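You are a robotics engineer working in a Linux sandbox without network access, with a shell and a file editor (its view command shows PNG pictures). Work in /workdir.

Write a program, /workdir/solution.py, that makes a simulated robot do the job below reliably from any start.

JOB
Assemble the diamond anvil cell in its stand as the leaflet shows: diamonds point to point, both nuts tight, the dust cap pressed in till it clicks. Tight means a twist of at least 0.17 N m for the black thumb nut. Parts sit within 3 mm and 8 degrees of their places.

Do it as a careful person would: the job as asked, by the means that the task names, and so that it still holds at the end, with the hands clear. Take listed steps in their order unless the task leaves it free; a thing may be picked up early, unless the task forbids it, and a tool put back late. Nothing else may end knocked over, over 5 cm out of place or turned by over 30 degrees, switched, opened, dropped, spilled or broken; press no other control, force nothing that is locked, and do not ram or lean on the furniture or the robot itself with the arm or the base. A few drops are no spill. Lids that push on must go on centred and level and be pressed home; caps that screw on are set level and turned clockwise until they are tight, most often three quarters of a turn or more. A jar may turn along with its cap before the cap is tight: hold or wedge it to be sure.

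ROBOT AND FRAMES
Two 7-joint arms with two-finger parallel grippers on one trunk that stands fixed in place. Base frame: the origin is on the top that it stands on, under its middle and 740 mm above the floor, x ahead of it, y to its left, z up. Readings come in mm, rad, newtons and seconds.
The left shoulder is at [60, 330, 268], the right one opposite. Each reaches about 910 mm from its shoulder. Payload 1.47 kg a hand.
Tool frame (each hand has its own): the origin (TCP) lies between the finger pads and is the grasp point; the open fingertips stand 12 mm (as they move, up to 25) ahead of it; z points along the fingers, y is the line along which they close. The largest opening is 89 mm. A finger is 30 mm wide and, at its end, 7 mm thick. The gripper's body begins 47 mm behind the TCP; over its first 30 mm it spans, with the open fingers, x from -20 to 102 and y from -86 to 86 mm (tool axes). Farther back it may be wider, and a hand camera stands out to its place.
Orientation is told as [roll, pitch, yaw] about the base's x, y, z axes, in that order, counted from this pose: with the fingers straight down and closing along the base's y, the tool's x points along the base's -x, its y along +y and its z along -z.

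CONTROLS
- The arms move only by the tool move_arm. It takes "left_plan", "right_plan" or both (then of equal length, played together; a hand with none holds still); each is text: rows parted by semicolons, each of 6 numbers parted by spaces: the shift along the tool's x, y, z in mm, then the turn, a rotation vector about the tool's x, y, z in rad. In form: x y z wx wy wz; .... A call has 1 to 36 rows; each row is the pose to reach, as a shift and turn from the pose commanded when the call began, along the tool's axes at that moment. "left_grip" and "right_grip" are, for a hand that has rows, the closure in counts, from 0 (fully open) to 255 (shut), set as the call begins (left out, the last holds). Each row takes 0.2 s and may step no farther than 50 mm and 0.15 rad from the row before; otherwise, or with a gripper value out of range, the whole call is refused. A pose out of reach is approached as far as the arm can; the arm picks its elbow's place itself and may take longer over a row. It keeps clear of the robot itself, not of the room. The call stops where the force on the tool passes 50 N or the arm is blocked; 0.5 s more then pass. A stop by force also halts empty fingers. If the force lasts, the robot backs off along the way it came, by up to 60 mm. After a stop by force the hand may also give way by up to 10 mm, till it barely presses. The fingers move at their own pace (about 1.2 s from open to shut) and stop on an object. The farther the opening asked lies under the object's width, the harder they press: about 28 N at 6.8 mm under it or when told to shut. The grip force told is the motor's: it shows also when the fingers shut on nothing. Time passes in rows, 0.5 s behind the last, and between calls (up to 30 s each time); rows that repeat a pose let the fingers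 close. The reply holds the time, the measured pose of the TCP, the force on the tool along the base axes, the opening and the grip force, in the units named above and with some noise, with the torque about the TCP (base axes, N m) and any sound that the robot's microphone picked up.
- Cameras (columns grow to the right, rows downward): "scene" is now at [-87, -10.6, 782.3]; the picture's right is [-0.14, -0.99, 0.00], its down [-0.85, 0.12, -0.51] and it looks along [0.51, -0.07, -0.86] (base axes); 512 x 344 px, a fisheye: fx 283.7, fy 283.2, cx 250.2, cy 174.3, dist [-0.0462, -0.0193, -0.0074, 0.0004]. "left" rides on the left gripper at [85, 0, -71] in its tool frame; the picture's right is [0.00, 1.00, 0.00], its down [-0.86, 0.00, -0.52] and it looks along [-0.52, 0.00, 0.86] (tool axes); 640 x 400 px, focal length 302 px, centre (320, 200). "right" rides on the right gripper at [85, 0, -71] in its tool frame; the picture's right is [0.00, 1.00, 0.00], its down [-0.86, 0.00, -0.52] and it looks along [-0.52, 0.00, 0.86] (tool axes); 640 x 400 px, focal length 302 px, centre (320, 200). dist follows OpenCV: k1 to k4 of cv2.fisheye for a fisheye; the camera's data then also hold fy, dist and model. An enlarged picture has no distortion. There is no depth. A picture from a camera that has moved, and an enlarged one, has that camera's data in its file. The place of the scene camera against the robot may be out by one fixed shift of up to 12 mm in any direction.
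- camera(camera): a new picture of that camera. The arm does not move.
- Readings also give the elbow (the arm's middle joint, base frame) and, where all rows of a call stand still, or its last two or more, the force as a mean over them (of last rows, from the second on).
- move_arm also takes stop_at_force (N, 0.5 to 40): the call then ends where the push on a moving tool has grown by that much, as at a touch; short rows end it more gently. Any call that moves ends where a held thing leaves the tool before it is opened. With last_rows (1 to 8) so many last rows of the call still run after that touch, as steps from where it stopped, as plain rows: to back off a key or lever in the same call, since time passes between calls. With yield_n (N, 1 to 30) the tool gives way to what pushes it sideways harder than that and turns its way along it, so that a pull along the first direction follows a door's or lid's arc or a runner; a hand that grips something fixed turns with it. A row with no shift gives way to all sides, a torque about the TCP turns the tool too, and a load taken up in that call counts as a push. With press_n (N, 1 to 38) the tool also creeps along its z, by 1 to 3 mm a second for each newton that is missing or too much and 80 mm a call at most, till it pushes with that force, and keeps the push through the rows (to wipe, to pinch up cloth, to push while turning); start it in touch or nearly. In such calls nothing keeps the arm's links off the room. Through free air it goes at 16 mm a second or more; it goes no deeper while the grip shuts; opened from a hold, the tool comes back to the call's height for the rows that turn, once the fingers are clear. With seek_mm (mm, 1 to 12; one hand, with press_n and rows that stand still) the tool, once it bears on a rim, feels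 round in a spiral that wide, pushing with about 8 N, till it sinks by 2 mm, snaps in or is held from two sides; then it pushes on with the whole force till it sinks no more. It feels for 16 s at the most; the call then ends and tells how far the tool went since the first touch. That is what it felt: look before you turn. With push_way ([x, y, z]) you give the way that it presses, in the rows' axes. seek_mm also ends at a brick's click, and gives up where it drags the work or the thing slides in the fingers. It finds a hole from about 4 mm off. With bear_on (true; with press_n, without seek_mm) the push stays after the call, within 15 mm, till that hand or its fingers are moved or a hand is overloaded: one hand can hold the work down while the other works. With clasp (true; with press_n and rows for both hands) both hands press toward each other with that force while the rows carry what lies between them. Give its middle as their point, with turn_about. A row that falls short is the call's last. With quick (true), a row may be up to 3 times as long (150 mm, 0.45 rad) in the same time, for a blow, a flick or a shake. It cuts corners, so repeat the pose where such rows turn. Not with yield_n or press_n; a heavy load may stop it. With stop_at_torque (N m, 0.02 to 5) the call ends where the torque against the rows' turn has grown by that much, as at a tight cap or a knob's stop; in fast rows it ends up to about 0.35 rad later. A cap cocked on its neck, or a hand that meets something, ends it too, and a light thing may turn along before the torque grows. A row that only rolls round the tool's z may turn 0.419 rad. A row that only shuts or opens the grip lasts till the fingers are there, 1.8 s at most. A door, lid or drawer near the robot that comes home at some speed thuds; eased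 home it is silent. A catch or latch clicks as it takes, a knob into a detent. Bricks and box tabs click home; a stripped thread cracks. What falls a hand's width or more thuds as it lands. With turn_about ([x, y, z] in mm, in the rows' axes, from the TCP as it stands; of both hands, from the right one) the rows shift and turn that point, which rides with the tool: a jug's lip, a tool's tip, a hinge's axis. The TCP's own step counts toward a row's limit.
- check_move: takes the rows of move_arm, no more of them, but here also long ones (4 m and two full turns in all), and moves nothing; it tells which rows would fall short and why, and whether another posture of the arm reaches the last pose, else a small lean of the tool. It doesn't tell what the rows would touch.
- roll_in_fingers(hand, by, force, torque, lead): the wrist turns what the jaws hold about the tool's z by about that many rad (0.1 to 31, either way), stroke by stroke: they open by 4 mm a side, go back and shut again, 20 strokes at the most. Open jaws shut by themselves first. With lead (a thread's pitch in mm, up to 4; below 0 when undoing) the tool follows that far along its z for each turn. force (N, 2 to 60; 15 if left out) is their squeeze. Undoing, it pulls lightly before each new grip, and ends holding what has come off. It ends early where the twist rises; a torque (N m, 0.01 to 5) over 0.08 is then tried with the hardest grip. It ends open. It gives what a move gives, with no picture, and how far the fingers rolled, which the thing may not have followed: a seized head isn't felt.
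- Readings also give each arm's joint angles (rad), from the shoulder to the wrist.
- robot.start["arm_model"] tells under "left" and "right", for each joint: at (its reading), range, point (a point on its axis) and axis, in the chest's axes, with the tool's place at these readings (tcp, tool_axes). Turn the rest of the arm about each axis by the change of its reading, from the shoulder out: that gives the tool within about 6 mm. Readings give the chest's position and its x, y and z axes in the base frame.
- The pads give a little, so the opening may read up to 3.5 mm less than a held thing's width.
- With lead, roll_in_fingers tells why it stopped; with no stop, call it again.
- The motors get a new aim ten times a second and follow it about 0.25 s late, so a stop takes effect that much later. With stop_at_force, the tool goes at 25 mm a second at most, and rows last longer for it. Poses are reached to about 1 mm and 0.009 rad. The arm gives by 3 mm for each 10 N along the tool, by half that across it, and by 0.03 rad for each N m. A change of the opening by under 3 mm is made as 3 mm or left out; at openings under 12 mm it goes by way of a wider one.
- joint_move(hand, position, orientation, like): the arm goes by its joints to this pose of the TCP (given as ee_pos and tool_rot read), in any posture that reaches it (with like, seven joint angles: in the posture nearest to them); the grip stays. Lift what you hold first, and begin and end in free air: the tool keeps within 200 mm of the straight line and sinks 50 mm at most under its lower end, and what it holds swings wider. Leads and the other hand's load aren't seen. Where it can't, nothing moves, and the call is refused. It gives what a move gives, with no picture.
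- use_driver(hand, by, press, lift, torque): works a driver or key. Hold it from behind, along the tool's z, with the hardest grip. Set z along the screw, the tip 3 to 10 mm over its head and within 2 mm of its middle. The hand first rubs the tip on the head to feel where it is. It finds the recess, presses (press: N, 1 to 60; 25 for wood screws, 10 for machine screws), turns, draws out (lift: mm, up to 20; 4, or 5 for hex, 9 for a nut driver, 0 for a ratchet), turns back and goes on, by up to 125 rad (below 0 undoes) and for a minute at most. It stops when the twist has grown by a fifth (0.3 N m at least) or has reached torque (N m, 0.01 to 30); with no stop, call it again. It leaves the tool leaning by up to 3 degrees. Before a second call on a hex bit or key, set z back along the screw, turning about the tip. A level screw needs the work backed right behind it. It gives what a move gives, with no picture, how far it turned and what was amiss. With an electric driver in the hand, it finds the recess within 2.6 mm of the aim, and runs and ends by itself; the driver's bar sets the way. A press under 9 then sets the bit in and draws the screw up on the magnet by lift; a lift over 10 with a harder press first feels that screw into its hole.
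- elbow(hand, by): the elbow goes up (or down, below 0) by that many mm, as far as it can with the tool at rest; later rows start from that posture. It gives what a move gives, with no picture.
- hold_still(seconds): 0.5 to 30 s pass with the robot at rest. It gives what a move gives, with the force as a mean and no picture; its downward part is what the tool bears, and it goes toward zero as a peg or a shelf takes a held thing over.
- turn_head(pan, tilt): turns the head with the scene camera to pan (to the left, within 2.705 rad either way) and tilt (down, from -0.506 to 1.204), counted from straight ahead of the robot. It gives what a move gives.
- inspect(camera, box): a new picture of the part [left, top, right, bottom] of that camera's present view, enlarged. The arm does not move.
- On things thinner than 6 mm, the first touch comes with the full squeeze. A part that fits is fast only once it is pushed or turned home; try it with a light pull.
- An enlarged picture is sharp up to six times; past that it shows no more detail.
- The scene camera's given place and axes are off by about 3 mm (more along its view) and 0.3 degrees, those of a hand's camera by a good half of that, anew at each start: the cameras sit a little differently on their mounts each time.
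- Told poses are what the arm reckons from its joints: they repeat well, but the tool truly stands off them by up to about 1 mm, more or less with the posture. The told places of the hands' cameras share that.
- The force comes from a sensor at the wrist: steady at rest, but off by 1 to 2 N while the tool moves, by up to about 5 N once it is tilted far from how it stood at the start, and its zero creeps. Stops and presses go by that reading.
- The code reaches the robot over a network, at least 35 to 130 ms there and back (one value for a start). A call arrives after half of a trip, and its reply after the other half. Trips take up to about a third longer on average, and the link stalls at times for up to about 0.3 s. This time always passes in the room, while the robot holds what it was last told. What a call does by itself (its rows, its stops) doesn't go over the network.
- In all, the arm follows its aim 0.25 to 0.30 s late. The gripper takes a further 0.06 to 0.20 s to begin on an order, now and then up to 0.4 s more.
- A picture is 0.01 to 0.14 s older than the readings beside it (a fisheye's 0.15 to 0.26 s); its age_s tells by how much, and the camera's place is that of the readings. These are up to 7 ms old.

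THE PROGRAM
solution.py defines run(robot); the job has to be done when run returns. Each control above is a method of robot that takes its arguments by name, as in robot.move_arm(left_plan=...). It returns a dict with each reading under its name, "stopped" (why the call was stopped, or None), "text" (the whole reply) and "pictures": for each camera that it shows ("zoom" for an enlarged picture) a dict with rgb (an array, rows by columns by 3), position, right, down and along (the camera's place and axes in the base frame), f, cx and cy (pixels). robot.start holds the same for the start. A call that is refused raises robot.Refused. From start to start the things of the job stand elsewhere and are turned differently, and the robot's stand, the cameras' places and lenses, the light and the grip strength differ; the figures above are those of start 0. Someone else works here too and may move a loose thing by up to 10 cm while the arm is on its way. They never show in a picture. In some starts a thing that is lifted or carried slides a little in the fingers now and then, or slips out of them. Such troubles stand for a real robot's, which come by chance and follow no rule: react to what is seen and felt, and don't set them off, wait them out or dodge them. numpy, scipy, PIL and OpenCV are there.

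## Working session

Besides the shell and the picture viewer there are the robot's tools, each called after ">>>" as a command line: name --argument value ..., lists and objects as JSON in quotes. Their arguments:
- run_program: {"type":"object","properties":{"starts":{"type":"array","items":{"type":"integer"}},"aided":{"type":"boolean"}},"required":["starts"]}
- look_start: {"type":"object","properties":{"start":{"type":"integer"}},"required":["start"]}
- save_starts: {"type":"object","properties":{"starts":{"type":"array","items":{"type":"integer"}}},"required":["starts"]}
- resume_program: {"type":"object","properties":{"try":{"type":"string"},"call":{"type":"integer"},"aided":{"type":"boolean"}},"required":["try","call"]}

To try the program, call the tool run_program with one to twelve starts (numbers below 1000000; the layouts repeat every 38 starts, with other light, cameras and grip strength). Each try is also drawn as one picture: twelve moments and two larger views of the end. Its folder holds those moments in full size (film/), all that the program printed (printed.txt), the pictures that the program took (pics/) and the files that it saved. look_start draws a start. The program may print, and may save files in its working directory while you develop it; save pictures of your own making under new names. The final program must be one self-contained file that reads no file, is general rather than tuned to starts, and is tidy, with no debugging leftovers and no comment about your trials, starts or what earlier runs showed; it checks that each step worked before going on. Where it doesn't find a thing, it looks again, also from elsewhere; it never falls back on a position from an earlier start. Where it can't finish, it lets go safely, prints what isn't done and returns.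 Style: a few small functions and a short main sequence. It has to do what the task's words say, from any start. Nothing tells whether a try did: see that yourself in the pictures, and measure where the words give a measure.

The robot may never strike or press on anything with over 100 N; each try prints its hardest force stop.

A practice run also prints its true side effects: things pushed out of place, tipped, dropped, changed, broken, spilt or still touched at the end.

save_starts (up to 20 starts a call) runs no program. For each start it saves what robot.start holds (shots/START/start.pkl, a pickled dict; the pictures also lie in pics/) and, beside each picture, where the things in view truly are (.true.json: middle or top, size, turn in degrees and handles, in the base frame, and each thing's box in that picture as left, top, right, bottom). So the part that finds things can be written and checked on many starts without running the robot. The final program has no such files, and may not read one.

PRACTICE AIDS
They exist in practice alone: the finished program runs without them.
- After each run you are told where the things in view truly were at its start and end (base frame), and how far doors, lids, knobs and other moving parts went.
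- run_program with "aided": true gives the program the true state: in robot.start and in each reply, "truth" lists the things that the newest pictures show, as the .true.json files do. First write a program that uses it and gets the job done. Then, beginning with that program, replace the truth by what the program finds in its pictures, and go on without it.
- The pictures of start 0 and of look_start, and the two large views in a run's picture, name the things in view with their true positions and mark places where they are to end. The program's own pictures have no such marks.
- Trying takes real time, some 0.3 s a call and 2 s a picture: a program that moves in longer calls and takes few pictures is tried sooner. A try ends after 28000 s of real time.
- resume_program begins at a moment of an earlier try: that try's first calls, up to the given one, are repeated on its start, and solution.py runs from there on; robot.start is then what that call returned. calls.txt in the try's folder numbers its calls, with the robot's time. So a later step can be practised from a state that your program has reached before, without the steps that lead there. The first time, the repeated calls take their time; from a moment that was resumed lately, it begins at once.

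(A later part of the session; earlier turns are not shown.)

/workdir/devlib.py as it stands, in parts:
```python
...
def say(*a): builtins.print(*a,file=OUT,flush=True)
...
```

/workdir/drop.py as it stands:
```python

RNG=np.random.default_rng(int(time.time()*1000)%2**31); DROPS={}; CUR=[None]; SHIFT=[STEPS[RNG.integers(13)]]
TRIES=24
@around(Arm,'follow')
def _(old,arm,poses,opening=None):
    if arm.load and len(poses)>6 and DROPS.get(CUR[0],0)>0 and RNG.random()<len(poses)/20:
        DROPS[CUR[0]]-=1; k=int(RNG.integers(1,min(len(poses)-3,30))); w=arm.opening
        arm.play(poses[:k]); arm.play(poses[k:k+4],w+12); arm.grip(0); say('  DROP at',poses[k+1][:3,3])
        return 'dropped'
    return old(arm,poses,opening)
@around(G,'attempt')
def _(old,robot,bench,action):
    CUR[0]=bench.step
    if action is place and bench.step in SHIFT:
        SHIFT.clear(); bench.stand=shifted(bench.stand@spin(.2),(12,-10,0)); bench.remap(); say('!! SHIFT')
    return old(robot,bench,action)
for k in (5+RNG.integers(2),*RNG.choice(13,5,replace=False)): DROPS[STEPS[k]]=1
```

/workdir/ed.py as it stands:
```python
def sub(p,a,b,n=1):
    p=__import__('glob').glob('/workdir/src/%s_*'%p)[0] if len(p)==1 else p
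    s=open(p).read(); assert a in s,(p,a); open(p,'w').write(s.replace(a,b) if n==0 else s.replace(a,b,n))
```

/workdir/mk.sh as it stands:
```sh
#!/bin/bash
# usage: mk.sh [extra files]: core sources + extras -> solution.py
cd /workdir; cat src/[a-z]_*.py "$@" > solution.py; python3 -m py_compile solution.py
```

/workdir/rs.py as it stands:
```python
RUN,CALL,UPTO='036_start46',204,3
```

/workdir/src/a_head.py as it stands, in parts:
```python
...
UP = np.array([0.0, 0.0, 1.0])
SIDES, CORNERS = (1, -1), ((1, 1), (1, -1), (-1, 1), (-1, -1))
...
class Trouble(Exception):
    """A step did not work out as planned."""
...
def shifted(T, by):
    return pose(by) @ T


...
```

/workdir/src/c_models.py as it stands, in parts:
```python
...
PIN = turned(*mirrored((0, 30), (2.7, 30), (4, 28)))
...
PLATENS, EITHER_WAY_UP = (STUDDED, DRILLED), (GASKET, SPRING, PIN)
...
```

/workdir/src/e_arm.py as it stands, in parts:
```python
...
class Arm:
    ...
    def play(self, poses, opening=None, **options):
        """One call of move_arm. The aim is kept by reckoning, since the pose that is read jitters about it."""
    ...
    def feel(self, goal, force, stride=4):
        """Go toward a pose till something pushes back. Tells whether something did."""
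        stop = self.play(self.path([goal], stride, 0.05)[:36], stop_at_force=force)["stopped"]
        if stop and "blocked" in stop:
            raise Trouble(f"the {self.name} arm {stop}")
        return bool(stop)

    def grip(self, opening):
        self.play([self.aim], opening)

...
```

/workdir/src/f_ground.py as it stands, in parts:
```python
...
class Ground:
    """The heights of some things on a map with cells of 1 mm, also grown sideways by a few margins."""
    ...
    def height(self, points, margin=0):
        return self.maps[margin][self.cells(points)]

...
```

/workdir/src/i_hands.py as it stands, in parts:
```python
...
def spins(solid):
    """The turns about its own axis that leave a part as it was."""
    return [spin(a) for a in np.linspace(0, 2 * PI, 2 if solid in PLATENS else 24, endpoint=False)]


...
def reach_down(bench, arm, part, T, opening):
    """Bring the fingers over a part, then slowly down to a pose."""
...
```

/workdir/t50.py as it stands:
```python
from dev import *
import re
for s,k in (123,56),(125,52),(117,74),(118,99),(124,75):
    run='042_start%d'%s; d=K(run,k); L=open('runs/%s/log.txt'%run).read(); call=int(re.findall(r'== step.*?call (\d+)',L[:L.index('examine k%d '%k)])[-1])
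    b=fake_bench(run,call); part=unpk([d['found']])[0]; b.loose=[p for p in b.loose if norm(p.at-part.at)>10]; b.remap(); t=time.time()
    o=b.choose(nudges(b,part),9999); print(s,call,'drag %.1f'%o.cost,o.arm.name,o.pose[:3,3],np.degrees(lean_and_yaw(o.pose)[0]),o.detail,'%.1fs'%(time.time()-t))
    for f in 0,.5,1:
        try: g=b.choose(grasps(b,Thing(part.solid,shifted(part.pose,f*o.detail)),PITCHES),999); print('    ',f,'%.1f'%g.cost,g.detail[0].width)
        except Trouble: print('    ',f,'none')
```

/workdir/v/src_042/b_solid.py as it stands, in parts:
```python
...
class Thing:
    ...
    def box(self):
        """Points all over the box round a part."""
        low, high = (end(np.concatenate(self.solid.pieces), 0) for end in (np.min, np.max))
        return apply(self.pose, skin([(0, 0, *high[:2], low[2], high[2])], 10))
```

>>> run_program --starts '[126,127,128,129]' --aided true

```text
start 126: the program ran to its end; ended at 674 s after 367 calls; force stops 0; side effects: none; picture: runs/045_start126/film.png
truly, at the start (base frame, mm): blue loading stand middle [261.0, 15.0, 13.0], turned 179.0 degrees; brass rocker middle [224.0, -183.0, 14.0], turned -154.0 degrees; diamond anvil middle [279.0, -245.0, 16.0], turned -179.0 degrees; studded platen middle [321.0, 176.0, 46.0], turned -162.0 degrees; drilled platen middle [191.0, 181.0, 14.0], turned -44.0 degrees; diamond anvil middle [321.0, -198.0, 18.0], turned 95.0 degrees; copper gasket ring middle [206.0, -121.0, 11.0], turned -87.0 degrees; guide pin middle [373.0, -145.0, 38.0], turned 95.0 degrees; blue spring stack middle [309.0, -292.0, 13.0], turned 151.0 degrees; guide pin middle [377.0, -193.0, 38.0], turned 95.0 degrees; blue spring stack middle [434.0, -304.0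, 7.0], turned -91.0 degrees; black thumb nut middle [331.0, -123.0, 16.0], turned 0.0 degrees; black thumb nut middle [433.0, -251.0, 8.0], turned 53.0 degrees; red dust cap middle [294.0, -334.0, 9.0], turned 94.0 degrees; anvil cell leaflet middle [544.0, 42.0, 133.0], turned -87.0 degrees; anvil board middle [316.0, -222.0, 11.0], turned -85.0 degrees
truly, at the end (base frame, mm): blue loading stand middle [261.0, 15.0, 13.0], turned 179.0 degrees; brass rocker middle [199.0, -196.0, 11.0], turned -85.0 degrees; diamond anvil middle [279.0, -245.0, 16.0], turned -179.0 degrees; studded platen middle [366.0, 165.0, 46.0], turned -158.0 degrees; drilled platen middle [189.0, 181.0, 14.0], turned -44.0 degrees; diamond anvil middle [321.0, -198.0, 18.0], turned 95.0 degrees; copper gasket ring middle [214.0, -108.0, 7.0], turned -105.0 degrees; guide pin middle [389.0, -60.0, 4.0], turned 130.0 degrees; blue spring stack middle [309.0, -292.0, 13.0], turned 151.0 degrees; guide pin middle [377.0, -193.0, 38.0], turned 95.0 degrees; black thumb nut middle [331.0, -123.0, 16.0], turned 0.0 degrees; black thumb nut middle [433.0, -251.0, 8.0], turned 53.0 degrees; anvil cell leaflet middle [557.0, 44.0, 133.0], turned -87.0 degrees; anvil board middle [316.0, -222.0, 11.0], turned -85.0 degrees; blue lab t-shirt middle [448.0, 405.0, 48.0], its own corners (two of the hem, then the upper outer ends) [[431.0, 498.0, 8.0], [467.0, 397.0, 6.0], [311.0, 473.0, 16.0], [501.0, 480.0, 5.0]], the middle of its top edge [425.0, 292.0, 8.0], 12% lying open; laundry basket middle [426.0, 395.0, 45.0], turned -175.0 degrees

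start 127: the program ran to its end; ended at 577 s after 322 calls; force stops 0; side effects: none; picture: runs/045_start127/film.png
truly, at the start (base frame, mm): blue loading stand middle [265.0, -94.0, 13.0], turned 103.0 degrees; diamond anvil middle [250.0, -234.0, 16.0], turned 53.0 degrees; studded platen middle [329.0, 92.0, 46.0], turned 122.0 degrees; drilled platen middle [198.0, 59.0, 14.0], turned 138.0 degrees; diamond anvil middle [274.0, -286.0, 18.0], turned 83.0 degrees; guide pin middle [335.0, -244.0, 38.0], turned 83.0 degrees; blue spring stack middle [316.0, -427.0, 5.0], turned -153.0 degrees; guide pin middle [330.0, -292.0, 38.0], turned 83.0 degrees; blue spring stack middle [330.0, -209.0, 8.0], turned 151.0 degrees; black thumb nut middle [375.0, -335.0, 8.0], turned 78.0 degrees; black thumb nut middle [363.0, -393.0, 9.0], turned -61.0 degrees; anvil cell leaflet middle [538.0, -146.0, 133.0], turned -98.0 degrees; sponge middle [445.0, -657.0, 126.0]; lint-free cloth middle [253.0, -633.0, 111.0], its own corners [[340.0, -707.0, 111.0], [327.0, -550.0, 112.0], [170.0, -561.0, 113.0], [183.0, -717.0, 111.0]], 100% lying open; sponge middle [554.0, -669.0, 126.0]; platen board middle [285.0, 79.0, 4.0], turned -92.0 degrees
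truly, at the end (base frame, mm): blue loading stand middle [265.0, -94.0, 13.0], turned 103.0 degrees; brass rocker middle [185.0, -263.0, 14.0], turned -120.0 degrees; diamond anvil middle [250.0, -235.0, 16.0], turned 53.0 degrees; studded platen middle [298.0, 124.0, 46.0], turned 129.0 degrees; drilled platen middle [173.0, 97.0, 13.0], turned 125.0 degrees; diamond anvil middle [274.0, -286.0, 18.0], turned 83.0 degrees; copper gasket ring middle [206.0, -314.0, 15.0], turned 90.0 degrees; guide pin middle [335.0, -244.0, 38.0], turned 83.0 degrees; guide pin middle [389.0, -55.0, 4.0], turned 130.0 degrees; blue spring stack middle [330.0, -209.0, 8.0], turned 151.0 degrees; black thumb nut middle [375.0, -335.0, 8.0], turned 78.0 degrees; anvil cell leaflet middle [538.0, -146.0, 133.0], turned -98.0 degrees; platen board middle [283.0, 81.0, 4.0], turned -93.0 degrees; blue lab t-shirt middle [520.0, 279.0, 48.0], its own corners (two of the hem, then the upper outer ends) [[523.0, 374.0, 8.0], [538.0, 267.0, 6.0], [401.0, 374.0, 16.0], [587.0, 341.0, 5.0]], the middle of its top edge [475.0, 173.0, 8.0], 12% lying open; laundry basket middle [497.0, 274.0, 45.0], turned 173.0 degrees; anvil board middle [264.0, -309.0, 11.0], turned -97.0 degrees

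start 128: the program ran to its end; ended at 655 s after 360 calls; force stops 0; side effects: none; picture: runs/045_start128/film.png
truly, at the start (base frame, mm): blue loading stand middle [288.0, -163.0, 13.0], turned -10.0 degrees; studded platen middle [363.0, 34.0, 46.0], turned -141.0 degrees; drilled platen middle [197.0, -27.0, 13.0], turned 47.0 degrees; diamond anvil middle [282.0, -324.0, 18.0], turned 84.0 degrees; copper gasket ring middle [178.0, -230.0, 11.0], turned -5.0 degrees; guide pin middle [342.0, -282.0, 38.0], turned 84.0 degrees; blue spring stack middle [385.0, -253.0, 9.0], turned -84.0 degrees; guide pin middle [337.0, -330.0, 38.0], turned 84.0 degrees; blue spring stack middle [360.0, -430.0, 13.0], turned 78.0 degrees; black thumb nut middle [333.0, -378.0, 16.0], turned 84.0 degrees; black thumb nut middle [435.0, -446.0, 8.0], turned 3.0 degrees; anvil cell leaflet middle [562.0, -180.0, 133.0], turned -97.0 degrees; anvil board middle [271.0, -347.0, 11.0], turned -96.0 degrees; platen board middle [308.0, 27.0, 4.0], turned -99.0 degrees; lint-free cloth middle [267.0, -672.0, 111.0], its own corners [[355.0, -745.0, 111.0], [339.0, -588.0, 112.0], [183.0, -601.0, 113.0], [198.0, -757.0, 111.0]], 100% lying open; sponge middle [459.0, -692.0, 126.0]
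truly, at the end (base frame, mm): blue loading stand middle [288.0, -163.0, 13.0], turned -10.0 degrees; brass rocker middle [160.0, -324.0, 6.0], turned -114.0 degrees; diamond anvil middle [237.0, -301.0, 16.0], turned -157.0 degrees; studded platen middle [402.0, 55.0, 46.0], turned -148.0 degrees; drilled platen middle [176.0, -63.0, 6.0], turned 56.0 degrees; diamond anvil middle [282.0, -324.0, 18.0], turned 84.0 degrees; copper gasket ring middle [165.0, -234.0, 7.0], turned 0.0 degrees; guide pin middle [342.0, -282.0, 38.0], turned 84.0 degrees; blue spring stack middle [385.0, -253.0, 9.0], turned -84.0 degrees; guide pin middle [287.0, 42.0, 12.0], turned 146.0 degrees; blue spring stack middle [360.0, -430.0, 13.0], turned 78.0 degrees; black thumb nut middle [333.0, -378.0, 16.0], turned 84.0 degrees; black thumb nut middle [435.0, -446.0, 8.0], turned 3.0 degrees; red dust cap middle [221.0, -368.0, 17.0], turned -59.0 degrees; platen board middle [311.0, 29.0, 4.0], turned -99.0 degrees; lint-free cloth middle [267.0, -672.0, 111.0], its own corners [[355.0, -745.0, 111.0], [339.0, -588.0, 112.0], [183.0, -601.0, 113.0], [198.0, -757.0, 111.0]], 100% lying open

start 129: the program ran to its end; ended at 572 s after 320 calls; force stops 0; side effects: none; picture: runs/045_start129/film.png
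truly, at the start (base frame, mm): blue loading stand middle [310.0, -52.0, 13.0], turned -6.0 degrees; studded platen middle [382.0, 119.0, 46.0], turned 92.0 degrees; drilled platen middle [268.0, 191.0, 13.0], turned 65.0 degrees; diamond anvil middle [314.0, -231.0, 18.0], turned 90.0 degrees; guide pin middle [371.0, -184.0, 38.0], turned 90.0 degrees; blue spring stack middle [401.0, -279.0, 13.0], turned -1.0 degrees; guide pin middle [370.0, -232.0, 38.0], turned 90.0 degrees; blue spring stack middle [340.0, -335.0, 13.0], turned -94.0 degrees; black thumb nut middle [352.0, -293.0, 16.0], turned -24.0 degrees; black thumb nut middle [378.0, -353.0, 16.0], turned 35.0 degrees; anvil cell leaflet middle [591.0, -81.0, 133.0], turned -94.0 degrees; sponge middle [480.0, -601.0, 126.0]; lint-free cloth middle [287.0, -581.0, 111.0], its own corners [[376.0, -654.0, 111.0], [359.0, -497.0, 112.0], [203.0, -511.0, 113.0], [219.0, -667.0, 111.0]], 100% lying open; platen board middle [324.0, 117.0, 4.0], turned -88.0 degrees; sponge middle [589.0, -611.0, 126.0]; blue lab t-shirt middle [535.0, 336.0, 48.0], its own corners (two of the hem, then the upper outer ends) [[536.0, 430.0, 8.0], [553.0, 324.0, 6.0], [413.0, 428.0, 16.0], [601.0, 399.0, 5.0]], the middle of its top edge [492.0, 229.0, 8.0], 12% lying open
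truly, at the end (base frame, mm): blue loading stand middle [310.0, -52.0, 13.0], turned -6.0 degrees; brass rocker middle [180.0, -169.0, 6.0], turned 45.0 degrees; studded platen middle [356.0, 129.0, 46.0], turned 81.0 degrees; drilled platen middle [258.0, 205.0, 11.0], turned 60.0 degrees; diamond anvil middle [314.0, -231.0, 18.0], turned 90.0 degrees; copper gasket ring middle [224.0, -262.0, 15.0], turned -134.0 degrees; guide pin middle [139.0, -134.0, 4.0], turned 158.0 degrees; blue spring stack middle [401.0, -279.0, 13.0], turned -1.0 degrees; guide pin middle [370.0, -232.0, 38.0], turned 90.0 degrees; red dust cap middle [209.0, -347.0, 17.0], turned 167.0 degrees; anvil board middle [306.0, -255.0, 11.0], turned -90.0 degrees; blue lab t-shirt middle [535.0, 336.0, 48.0], its own corners (two of the hem, then the upper outer ends) [[536.0, 430.0, 8.0], [553.0, 324.0, 6.0], [413.0, 428.0, 16.0], [601.0, 399.0, 5.0]], the middle of its top edge [492.0, 229.0, 8.0], 12% lying open; laundry basket middle [512.0, 330.0, 45.0], turned 175.0 degrees; platen board middle [324.0, 117.0, 4.0], turned -88.0 degrees; anvil cell leaflet middle [591.0, -81.0, 133.0], turned -94.0 degrees
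```

```bash
cd /workdir && for s in 126 127 128 129; do echo $s; grep -E -A5 ' nudge ' runs/045_start$s/log.txt | grep -v -E 'examine|^--|== step' | cut -c1-230; grep '^!!' runs/045_start$s/log.txt; done
```

```text
126
    nudge left cost -0.3 [225.1 122.3  46.8] lean [0. 0.] yaw 120  0s
      #150 move_arm {'stop_at_force': 5} [225.3, 122.3, 46.7] F [-0.1, 0.1, 0.1] w 0.0 {}
      #151 move_arm {'stop_at_force': 15} [200.4, 165.0, 46.6] F [0.2, 0.1, 0.6] w 0.0 {}
DRAGGED DRILLED [191.2 181.    8.4] t10 h-173 shift [-25.   43.3   0. ] moved None None
!! drilled platen: lost
    nudge left cost -0.3 [224.  122.4  46.3] lean [0. 0.] yaw 120  0s
      #194 move_arm {'stop_at_force': 5} [224.0, 122.3, 46.7] F [0.3, 0.3, 0.1] w 0.0 {}
      #195 move_arm {'stop_at_force': 15} [198.9, 165.2, 46.6] F [0.0, 0.5, -0.2] w 0.0 {}
DRAGGED DRILLED [190.1 181.1   8. ] t10 h-173 shift [-25.   43.3   0. ] moved None None
!! drilled platen: lost
    nudge left cost -0.3 [253.6 193.3  39. ] lean [0. 0.] yaw 165  0s
      #232 move_arm {'stop_at_force': 5} [254.1, 193.7, 39.3] F [-0.1, 0.3, -0.1] w 0.0 {}
      #233 move_arm {'stop_at_force': 15} [302.2, 180.5, 39.0] F [-1.5, 1.3, -0.4] w 0.0 {}
DRAGGED STUDDED [320.1 175.4   8.4] t0 h18 shift [ 48.3 -12.9   0. ] moved [ 45.3 -11.2   0. ] [365.4 164.2   8.4] t0 h22
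    nudge right cost -0.3 [ 250.8 -156.4   38.4] lean [-8.1  8.1] yaw -135  0s
      #252 move_arm {'stop_at_force': 5} [250.3, -155.6, 38.6] F [-0.5, 0.3, -0.1] w 0.0 {}
      #253 move_arm {'stop_at_force': 15} [233.6, -173.3, 38.3] F [0.0, -0.4, 0.1] w 0.0 {}
DRAGGED ROCKER [ 223.6 -183.6   14.2] t0 h-0 shift [-17. -17.   0.] moved None None
!! brass rocker: lost
    nudge right cost -0.3 [ 190.1 -148.    39.8] lean [-9.9  5.7] yaw -120  0s
      #290 move_arm {'stop_at_force': 5} [190.0, -148.0, 40.2] F [0.3, -0.1, 0.3] w 0.0 {}
      #291 move_arm {'stop_at_force': 15} [202.5, -126.5, 39.9] F [-0.1, -0.2, -0.2] w 0.0 {}
DRAGGED GASKET [ 205.6 -121.2   10.7] t157 h-71 shift [12.  20.8  0. ] moved [ 7.8 13.  -3.5] [ 213.4 -108.2    7.2] t0 h0
    nudge right cost 7.2 [401.5 -40.4  36.4] lean [0. 0.] yaw -120  0s
      #356 move_arm {'stop_at_force': 5} [401.5, -40.7, 36.8] F [0.1, -0.2, 0.1] w 0.0 {}
      #357 move_arm {'stop_at_force': 3} [401.8, -40.5, 31.7] F [0.3, -0.3, 0.5] w 0.0 {'stopped': 'touch'}
      #359 move_arm {'stop_at_force': 15} [389.4, -60.2, 31.6] F [0.4, 0.8, 3.0] w 0.0 {}
DRAGGED PIN [401.5 -40.4   3.7] t90 h40 shift [-12.  -20.8   0. ] moved [-12.9 -20.    0.3] [388.6 -60.4   4. ] t90 h40
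!! drilled platen: lost
!! drilled platen: lost
!! brass rocker: lost
!! guide pin: toppled
127
    nudge left cost -0.3 [232.4   0.3  38.7] lean [0. 0.] yaw 120  0s
      #151 move_arm {'stop_at_force': 5} [232.6, -0.0, 39.1] F [-0.1, 0.3, 0.3] w 0.0 {}
      #152 move_arm {'stop_at_force': 15} [208.0, 43.0, 38.8] F [0.7, -1.3, 1.3] w 0.0 {}
DRAGGED DRILLED [198.3  59.4   8. ] t0 h138 shift [-25.   43.3   0. ] moved [-21.8  36.   -1.2] [176.5  95.4   6.7] t8 h178
    nudge left cost -0.3 [209.3  38.9  44.5] lean [0. 0.] yaw 120  0s
      #169 move_arm {'stop_at_force': 5} [209.0, 38.6, 44.6] F [-0.1, 0.4, 0.3] w 0.0 {}
      #170 move_arm {'stop_at_force': 15} [184.7, 81.6, 45.2] F [0.3, -1.5, 3.1] w 0.0 {}
DRAGGED DRILLED [176.6  95.5   7.1] t8 h177 shift [-25.   43.3   0. ] moved None None
!! drilled platen: lost
    nudge left cost -0.3 [375.6  44.9  38.9] lean [0. 0.] yaw 135  0s
      #207 move_arm {'stop_at_force': 5} [375.7, 45.1, 39.3] F [-0.2, 0.2, 0.4] w 0.0 {}
      #208 move_arm {'stop_at_force': 15} [340.8, 79.1, 39.5] F [1.5, -1.7, 0.6] w 0.0 {}
DRAGGED STUDDED [328.   92.5   8.2] t0 h121 shift [-35.4  35.4   0. ] moved [-30.5  31.8  -0.2] [297.5 124.3   8. ] t0 h129
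    nudge right cost -0.2 [ 222.8 -224.2   38.2] lean [-8.1  8.1] yaw -135  0s
      #226 move_arm {'stop_at_force': 5} [223.0, -224.1, 38.1] F [-0.1, 0.1, -0.3] w 0.0 {}
      #227 move_arm {'stop_at_force': 15} [205.9, -241.0, 38.1] F [0.2, 0.3, -0.2] w 0.0 {}
DRAGGED ROCKER [ 195.6 -251.4   14.1] t0 h-1 shift [-17. -17.   0.] moved [-11.  -11.7   0.3] [ 184.6 -263.1   14.4] t0 h0
    nudge right cost -0.2 [ 244.6 -274.8   40.9] lean [-8.1  8.1] yaw -135  0s
      #244 move_arm {'stop_at_force': 5} [244.9, -274.9, 41.0] F [-0.3, 0.2, -0.6] w 0.0 {}
      #245 move_arm {'stop_at_force': 15} [228.1, -292.2, 40.8] F [-0.1, 0.0, -0.6] w 0.0 {}
DRAGGED GASKET [ 216.4 -303.    15.6] t0 h1 shift [-17. -17.   0.] moved [-10.2 -11.3  -0. ] [ 206.2 -314.3   15.6] t0 h0
    nudge right cost -0.3 [371.5 -71.9  37.3] lean [0. 0.] yaw -135  0s
      #311 move_arm {'stop_at_force': 5} [371.8, -72.0, 37.7] F [-0.1, -0.1, 0.2] w 0.0 {}
      #312 move_arm {'stop_at_force': 3} [371.4, -71.6, 32.4] F [-0.1, 0.1, 1.0] w 0.0 {'stopped': 'touch'}
      #314 move_arm {'stop_at_force': 15} [389.1, -55.5, 32.0] F [-1.5, -1.7, 5.5] w 0.0 {}
DRAGGED PIN [371.5 -71.9   4.6] t90 h-140 shift [17. 17.  0.] moved [17.6 15.8 -0.4] [389.2 -56.1   4.2] t90 h40
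!! drilled platen: lost
!! guide pin: toppled
128
    nudge right cost -0.3 [230.9  32.2  44.1] lean [0. 0.] yaw -120  0s
      #152 move_arm {'stop_at_force': 5} [230.9, 32.6, 44.3] F [-0.1, 0.2, 0.1] w 0.0 {}
      #153 move_arm {'stop_at_force': 15} [206.4, -10.0, 45.1] F [0.6, 1.6, 2.8] w 0.0 {}
DRAGGED DRILLED [197.5 -25.6   6.9] t9 h-134 shift [-25.  -43.3   0. ] moved [-17.8 -30.9  -2.6] [179.6 -56.5   4.3] t5 h-126
    nudge right cost -0.3 [212.   -0.2  39. ] lean [0. 0.] yaw -120  0s
      #170 move_arm {'stop_at_force': 5} [212.2, 0.5, 38.8] F [0.3, -0.1, 0.1] w 0.0 {}
      #171 move_arm {'stop_at_force': 15} [187.3, -43.1, 38.9] F [0.4, 0.3, -0.2] w 0.0 {}
DRAGGED DRILLED [179.6 -56.4   4.3] t5 h-127 shift [-25.  -43.3   0. ] moved None None
!! drilled platen: lost
    nudge right cost -0.3 [306.5   1.5  38.5] lean [0. 0.] yaw -150  0s
      #209 move_arm {'stop_at_force': 5} [307.1, 1.0, 38.3] F [0.1, 0.4, 0.4] w 0.0 {}
      #210 move_arm {'stop_at_force': 15} [349.6, 26.2, 38.4] F [-3.2, -0.6, 0.8] w 0.0 {}
DRAGGED STUDDED [363.7  34.5   7.8] t0 h39 shift [43.3 25.   0. ] moved [38.7 21.   0.7] [402.4  55.5   8.6] t0 h32
    nudge right cost 40.6 [ 200.4 -303.6   39.5] lean [-5.7  9.9] yaw -150  0s
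      #229 move_arm {'stop_at_force': 5} [200.2, -303.2, 39.7] F [0.3, -0.1, 0.0] w 0.0 {}
      #230 move_arm {'stop_at_force': 15} [183.3, -313.6, 39.2] F [0.3, 0.1, 0.3] w 0.0 {'right hand out of reach, approached as far as the arm can': "row 6 (row 6: the arm would meet the robot's body; short by 4.0 mm and 0.0 rad)
DRAGGED ROCKER [ 166.4 -323.2   10.1] t36 h174 shift [-20.8 -12.    0. ] moved [-6.2 -1.4 -4.1] [ 160.2 -324.6    6. ] t0 h-1
    nudge right cost 5.2 [ 215.1 -220.5   39.6] lean [-3.  11.1] yaw -165  0s
      #251 move_arm {'stop_at_force': 5} [215.2, -220.2, 39.5] F [0.1, 0.3, 0.4] w 0.0 {}
      #252 move_arm {'stop_at_force': 15} [191.6, -227.0, 39.5] F [0.0, -0.1, 0.0] w 0.0 {}
DRAGGED GASKET [ 178.2 -230.4   10.4] t157 h-58 shift [-23.2  -6.2   0. ] moved [-13.5  -3.1  -3.7] [ 164.7 -233.6    6.8] t180 h-178
!! drilled platen: lost
!! guide pin: toppled
!! guide pin: gone
129
    nudge left cost -0.3 [299.8 136.1  44.3] lean [0. 0.] yaw 120  0s
      #150 move_arm {'stop_at_force': 5} [299.4, 135.9, 44.2] F [0.0, -0.2, 0.2] w 0.0 {}
      #151 move_arm {'stop_at_force': 15} [275.9, 178.9, 45.0] F [0.5, -2.4, 4.9] w 0.0 {}
DRAGGED DRILLED [268.2 190.8   7.3] t7 h90 shift [-25.   43.3   0. ] moved [-5.6  7.4 -1.1] [262.6 198.1   6.2] t7 h89
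    nudge left cost -0.2 [295.7 140.7  42.2] lean [9.9 5.7] yaw 120  0s
      #168 move_arm {'stop_at_force': 5} [296.1, 140.5, 42.2] F [0.0, -0.2, -0.6] w 0.0 {}
      #169 move_arm {'stop_at_force': 15} [273.2, 182.6, 45.1] F [2.4, -2.3, 2.8] w 0.0 {}
DRAGGED DRILLED [262.5 198.    6.3] t7 h90 shift [-25.   43.3   0. ] moved None None
!! drilled platen: lost
    nudge left cost -0.3 [430.1  71.9  39. ] lean [0. 0.] yaw 135  0s
      #207 move_arm {'stop_at_force': 5} [430.1, 71.8, 39.2] F [-0.1, -0.6, -0.2] w 0.0 {}
      #208 move_arm {'stop_at_force': 15} [395.3, 106.7, 39.9] F [2.1, -1.3, 0.8] w 0.0 {}
DRAGGED STUDDED [382.4 119.5   8.3] t0 h92 shift [-35.4  35.4   0. ] moved [-26.   10.1  -0.1] [356.5 129.6   8.2] t0 h81
    nudge right cost -0.3 [ 207.1 -122.2   30.6] lean [-9.9  5.7] yaw -120  0s
      #226 move_arm {'stop_at_force': 5} [207.8, -121.8, 30.2] F [0.0, 0.6, 0.5] w 0.0 {}
      #227 move_arm {'stop_at_force': 15} [195.7, -143.4, 30.1] F [0.2, 0.7, 0.2] w 0.0 {}
DRAGGED ROCKER [ 188.1 -155.1    6.4] t0 h0 shift [-12.  -20.8   0. ] moved [ -8.5 -13.7  -0.2] [ 179.6 -168.8    6.2] t1 h2
    nudge right cost -0.2 [ 251.4 -214.6   40.5] lean [-9.9  5.7] yaw -120  0s
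      #244 move_arm {'stop_at_force': 5} [251.3, -214.6, 40.7] F [0.2, 0.8, 0.1] w 0.0 {}
      #245 move_arm {'stop_at_force': 15} [239.2, -235.5, 40.3] F [-0.1, 0.5, 0.3] w 0.0 {}
DRAGGED GASKET [ 231.7 -248.6   15.2] t0 h0 shift [-12.  -20.8   0. ] moved [ -8.3 -13.6   0.2] [ 223.4 -262.2   15.5] t180 h-179
    nudge right cost -0.3 [ 153.3 -109.    36.3] lean [-9.9  5.7] yaw -120  0s
      #309 move_arm {'stop_at_force': 5} [153.8, -108.6, 36.5] F [0.1, 0.6, 0.4] w 0.0 {}
      #310 move_arm {'stop_at_force': 3} [154.1, -108.0, 34.2] F [0.0, 0.8, 0.6] w 0.0 {'stopped': 'touch'}
      #312 move_arm {'stop_at_force': 15} [142.8, -127.6, 33.9] F [0.9, 2.2, 4.7] w 0.0 {}
DRAGGED PIN [ 150.9 -113.2    4.3] t90 h-112 shift [-12.  -20.8   0. ] moved [-11.9 -20.7   0.3] [ 138.9 -133.9    4.6] t90 h-112
!! drilled platen: lost
!! guide pin: toppled
```

```bash
cd /workdir && export OMP_NUM_THREADS=1 OPENBLAS_NUM_THREADS=1 && python3 - <<'E'
from ed import sub
sub('i','''    top = np.array([*part.at[:2], Ground([part]).height(part.at)])
    for turn, side, pitch in product(spins(None) if top[2] < 45 else [], SIDES, (0, 0.2, -0.2)):
        way, shift = side * turn[:3, 0], side * turn[:3, 0] * (50 if part.solid in PLATENS else 24)
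        at = top + 4 * UP if part.solid is PIN else top - 6 * UP - (max((top - box) @ way) + 18) * way
''','''    middle, stroke = box.mean(0), 50 if part.solid in PLATENS else 24
    for turn, side, pitch in product(spins(None) if box[:, 2].max() < 45 else [], SIDES, (0, 0.2, -0.2)):
        way, shift = side * turn[:3, 0], side * turn[:3, 0] * stroke
        at = middle + 5 * UP if part.solid is PIN else middle - 2 * UP - (max((middle - box) @ way) + 18) * way
''')
sub('i','''    reach_down(bench, arm, part, T, 0)
    if part.solid is PIN:
        arm.feel(shifted(T, -20 * UP), 3)''','''    reach_down(bench, arm, part, shifted(T, 8 * UP) if part.solid is PIN else T, 0)
    if part.solid is PIN:
        arm.feel(shifted(T, -8 * UP), 3)''')
E
./mk.sh && python3 smoke.py && python3 t50.py; cat res2.py; grep -n "def box" -A8 src/b_solid.py
```

```text
long lines [] 1566
done 13 3 41s
123 531 drag 5.4 right [316.13   4.83  33.63] [0. 0. 0.] [-16.97 -16.97   0.  ] 0.2s
     0 39.5 8
     0.5 14.2 8
     1 13.9 8
125 435 drag 34.2 right [396.31 -53.27  33.2 ] [-8.1 -8.1  0. ] [-16.97  16.97  -0.  ] 0.1s
     0 58.8 60.0
     0.5 35.1 60.0
     1 19.0 8
117 637 drag 13.2 left [325.7   93.59  32.08] [ 8.1 -8.1  0. ] [-35.36 -35.36   0.  ] 0.1s
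     0 37.8 48
     0.5 1.6 48
     1 -0.3 48
118 905 drag 20.5 right [206.23 -21.94  28.77] [ -0.   -11.46   0.  ] [50.  0.  0.] 0.1s
     0 none
     0.5 38.3 48
     1 32.6 48
124 656 drag 32.8 right [ 479.12 -119.83   33.95] [-0. -0.  0.] [-23.18   6.21  -0.  ] 0.1s
     0 45.0 8
     0.5 29.0 60.0
     1 28.2 8

@around(Bench,'__init__')
def _(old,bench,robot):
    r=robot.camera(camera='left'); r['pictures'].update(robot.camera(camera='right')['pictures']); robot.start={**robot.hold_still(seconds=0.5),'pictures':r['pictures']}
    old(bench,robot); d=pickle.load(open('/workdir/runs/%s/state_%04d.pkl'%(RUN,CALL),'rb')); un=lambda l:[Thing(G[n],T) for n,T in l]
    bench.boards,bench.scenery,bench.loose,bench.done,bench.stand=un(d['boards']),un(d['scenery']),un(d['loose']),[STEPS[k] for k in d['dones']],d['stand']
    for a,(m,w) in zip(bench.arms,d['arms']): a.mount,a.white=m,w
    for i,w in enumerate(pickle.load(open('/workdir/runs/%s/k_001_over.pkl'%RUN,'rb'))['views']):
        v=View.__new__(View); v.f,v.middle,v.told,v.arm,v.blockers=w['f'],w['middle'],w['told'],bench.arms[i//3],[]
        v.rgb=cv2.imdecode(w['png'],1).astype(np.float32); v.clear=cv2.imdecode(w['clear'],0); bench.first_views.append(v)
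    bench.surveys=1; bench.remap()
del JOB[UPTO:]
99:    def box(self):
100-        """Points all over the box round a part."""
101-        low, high = (end(np.concatenate(self.solid.pieces), 0) for end in (np.min, np.max))
102-        return apply(self.pose, skin([(0, 0, *high[:2], low[2], high[2])], 10))
```

```bash
cd /workdir && echo "RUN,CALL,UPTO='042_start118',905,9; TRIES=16" > rs.py; ./mk.sh devlib.py rs.py res2.py
```

```text
(no output)
```

>>> resume_program --try "042_start118" --call 905 --aided true

```text
start 118: the program ran to its end; ended at 2273 s after 338 calls; force stops 0; side effects: none; picture: runs/046_start118/film.png
truly, at the start (base frame, mm): blue loading stand middle [263.0, -98.0, 13.0], turned 2.0 degrees; diamond anvil middle [286.0, -231.0, 16.0], turned -4.0 degrees; studded platen middle [334.0, 72.0, 46.0], turned -59.0 degrees; drilled platen middle [188.0, 37.0, 14.0], turned 77.0 degrees; guide pin middle [331.0, -217.0, 38.0], turned 88.0 degrees; guide pin middle [329.0, -265.0, 38.0], turned 88.0 degrees; blue spring stack middle [335.0, -350.0, 13.0], turned -25.0 degrees; black thumb nut middle [374.0, -278.0, 9.0], turned 139.0 degrees; black thumb nut middle [366.0, -200.0, 16.0], turned -121.0 degrees; anvil cell leaflet middle [535.0, -41.0, 133.0], turned -91.0 degrees; sponge middle [473.0, -619.0, 126.0]; lint-free cloth middle [280.0, -611.0, 111.0], its own corners [[373.0, -678.0, 111.0], [347.0, -523.0, 112.0], [192.0, -546.0, 113.0], [217.0, -701.0, 111.0]], 100% lying open; sponge middle [583.0, -623.0, 126.0]; platen board middle [281.0, 98.0, 4.0], turned -94.0 degrees; anvil board middle [264.0, -287.0, 11.0], turned -92.0 degrees; lint-free cloth middle [273.0, -811.0, 111.0],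 its own corners [[357.0, -888.0, 114.0], [351.0, -731.0, 111.0], [194.0, -735.0, 112.0], [200.0, -892.0, 111.0]], 100% lying open
truly, at the end (base frame, mm): blue loading stand middle [262.0, -98.0, 13.0], turned 2.0 degrees; brass rocker middle [262.0, -97.0, 33.0], turned -121.0 degrees; diamond anvil middle [262.0, -97.0, 44.0], turned 1.0 degrees; studded platen middle [262.0, -98.0, 57.0], turned 2.0 degrees; drilled platen middle [262.0, -98.0, 71.0], turned 2.0 degrees; diamond anvil middle [262.0, -97.0, 60.0], turned 36.0 degrees; copper gasket ring middle [262.0, -97.0, 52.0], turned -136.0 degrees; guide pin middle [278.0, -81.0, 52.0], turned -179.0 degrees; blue spring stack middle [296.0, -96.0, 82.0], turned 148.0 degrees; guide pin middle [246.0, -115.0, 52.0], turned -90.0 degrees; blue spring stack middle [335.0, -350.0, 13.0], turned -25.0 degrees; black thumb nut middle [374.0, -278.0, 9.0], turned 139.0 degrees; black thumb nut middle [366.0, -200.0, 16.0], turned -121.0 degrees; red dust cap middle [189.0, -368.0, 17.0], turned 5.0 degrees; lint-free cloth middle [280.0, -611.0, 111.0], its own corners [[373.0, -678.0, 111.0], [347.0, -523.0, 112.0], [192.0, -546.0, 113.0], [217.0, -701.0, 111.0]], 100% lying open; sponge middle [473.0, -619.0, 126.0]
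```

```bash
cd /workdir; grep -E 'nudge|take_hold|^!!|== step|set_down|DRILLED \[' runs/046_start118/log.txt | cut -c1-190
```

```text
== step 4 ANVIL call 18 t 1716.0 real 1278 cpu 3
== step 5 PIN call 24 t 1726.0 real 1286 cpu 4
== step 6 PIN call 30 t 1735.3 real 1293 cpu 5
== step 7 DRILLED call 36 t 1744.4 real 1300 cpu 6
  examine k5 [274.6 -22.2   0.6] -> DRILLED [274.3 -22.5   0.1] t0 h1 err [ 0.3 -0.5  0.1] true t0 | DRILLED:358/0.89 DRILLED:358/0.89 DRILLED:358/0.89 DRILLED:358/0.89
!! drilled platen: there is no room for the hand
  examine k8 [275.  -22.5   4. ] -> DRILLED [274.5 -22.6  -0.1] t0 h1 err [ 0.5 -0.6 -0.1] true t0 | STUDDED:183/0.54 DRILLED:371/0.91 STUDDED:182/0.54 DRILLED:371/0.91
== step 4 ANVIL call 70 t 1804.5 real 1350 cpu 13
== step 5 PIN call 76 t 1814.5 real 1358 cpu 15
== step 6 PIN call 82 t 1823.9 real 1365 cpu 16
== step 7 DRILLED call 88 t 1832.9 real 1373 cpu 17
  examine k12 [274.5 -22.6  -0.1] -> DRILLED [274.6 -22.2   0.5] t0 h1 err [ 0.6 -0.2  0.5] true t0 | DRILLED:340/0.86 DRILLED:340/0.86 DRILLED:340/0.86 DRILLED:340/0.86
!! drilled platen: there is no room for the hand
  examine k15 [275.  -22.5   4. ] -> DRILLED [274.6 -22.4   0.5] t0 h1 err [ 0.6 -0.4  0.5] true t0 | STUDDED:182/0.55 DRILLED:401/0.95 STUDDED:204/0.57 DRILLED:401/0.95
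== step 4 ANVIL call 122 t 1892.1 real 1423 cpu 23
== step 5 PIN call 128 t 1901.8 real 1431 cpu 25
== step 6 PIN call 134 t 1911.2 real 1439 cpu 26
== step 7 DRILLED call 140 t 1920.0 real 1446 cpu 27
  examine k19 [274.6 -22.4   0.5] -> DRILLED [274.3 -22.4  -0. ] t0 h1 err [ 0.4 -0.4 -0. ] true t0 | DRILLED:370/0.91 DRILLED:370/0.91 DRILLED:370/0.91 DRILLED:370/0.91
    nudge right cost 31.0 [206.1 -22.4  28.1] lean [ -0.  -11.5] yaw -0  0s
== step 7 DRILLED call 152 t 1946.6 real 1469 cpu 27
  examine k20 [311.8 -22.4  -0. ] -> DRILLED [320.7 -21.5   0.5] t0 h0 err [0.7 0.5 0.5] true t0 | DRILLED:393/0.94 DRILLED:393/0.94 DRILLED:68/0.45x DRILLED:393/0.94
    take_hold right cost 32.7 [332.7 -21.4  28.8] lean [-0.  0.] yaw -180  hold phi 0 at [-12.    0.   28.3] w48 direct True 0s
!! drilled platen: the fingers did not get down to it
  examine k23 [320. -20.   0.] -> DRILLED [320.8 -21.7   0.4] t0 h0 err [0.8 0.4 0.4] true t0 | STUDDED:167/0.53 STUDDED:167/0.53 DRILLED:375/0.92 STUDDED:170/0.53 DRILLED:375/0.92
== step 4 ANVIL call 191 t 2011.4 real 1523 cpu 34
== step 5 PIN call 197 t 2021.2 real 1531 cpu 36
== step 6 PIN call 203 t 2030.6 real 1539 cpu 37
== step 7 DRILLED call 209 t 2039.5 real 1546 cpu 38
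  examine k27 [320.8 -21.7   0.4] -> DRILLED [320.7 -21.7   0.2] t0 h0 err [0.7 0.4 0.2] true t0 | DRILLED:367/0.90 DRILLED:367/0.90 DRILLED:367/0.90 DRILLED:367/0.90
    take_hold right cost 32.9 [332.7 -21.5  28.5] lean [-0.1  0.1] yaw 0  hold phi 0 at [12.   0.  28.3] w48 direct True 0s
!! drilled platen: the fingers did not get down to it
  examine k30 [320. -20.   0.] -> DRILLED [320.7 -21.8   0.3] t0 h0 err [0.7 0.2 0.3] true t0 | STUDDED:181/0.54 STUDDED:181/0.54 DRILLED:389/0.94 STUDDED:184/0.55 DRILLED:389/0.94
== step 4 ANVIL call 248 t 2112.8 real 1603 cpu 46
== step 5 PIN call 254 t 2122.3 real 1611 cpu 47
== step 6 PIN call 260 t 2131.6 real 1618 cpu 48
== step 7 DRILLED call 266 t 2140.4 real 1625 cpu 49
  examine k34 [320.7 -21.8   0.3] -> DRILLED [320.7 -21.5   0.4] t0 h0 err [0.7 0.5 0.4] true t0 | DRILLED:401/0.96 DRILLED:401/0.96 DRILLED:401/0.96 DRILLED:401/0.96
    nudge right cost 3.1 [390.9 -40.3  28.5] lean [ 3.  11.1] yaw -15  0s
== step 7 DRILLED call 278 t 2165.0 real 1645 cpu 50
  examine k35 [284.5 -11.8   0.4] -> DRILLED [279.7 -10.4   0.3] t0 h169 err [0.7 0.6 0.3] true t0 | DRILLED:366/0.90 DRILLED:366/0.90 DRILLED:-102/0.20x DRILLED:365/0.90
    take_hold right cost 29.7 [265.1  -7.4  28.5] lean [ -3.  -14.6] yaw -11  hold phi 15 at [-7.2  0.  31.1] w48 direct True 1s
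== step 7 DRILLED call 301 t 2209.8 real 1700 cpu 52
  examine k38 [262.8 -98.1  65.6] -> DRILLED [262.7 -98.   65.4] t0 h2 err [0.7 0.  0.4] true t0 | DRILLED:314/0.90 DRILLED:314/0.90 DRILLED:314/0.90 DRILLED:314/0.90
== step 8 SPRING call 308 t 2220.1 real 1708 cpu 52
    take_hold right cost 2.0 [ 240.5 -333.9   38.5] lean [ 5.7 13.9] yaw 158  hold phi 15 at [12.   0.  23.5] w16 direct True 6s
== step 8 SPRING call 330 t 2260.6 real 1756 cpu 61
== step withdraw SPRING call 337 t 2268.1 real 1763 cpu 63
```

```bash
cd /workdir && export OMP_NUM_THREADS=1 OPENBLAS_NUM_THREADS=1 && python3 - <<'E'
from ed import sub
sub('drop.py',"""arm.play(poses[:k]); arm.play(poses[k:k+4],w+12); arm.grip(0); say('  DROP at',poses[k+1][:3,3])
        return 'dropped'""","""arm.play(poses[:k]); arm.load=None; arm.play(poses[k:k+4],w+12); arm.grip(0); say('  DROP at',poses[k+1][:3,3])
        raise Trouble('dropped')""")
E
cp -r src v/src_047; ./mk.sh && python3 smoke.py && ./mk.sh devlib.py drop.py
```

```text
long lines [] 1566
done 13 3 41s
```

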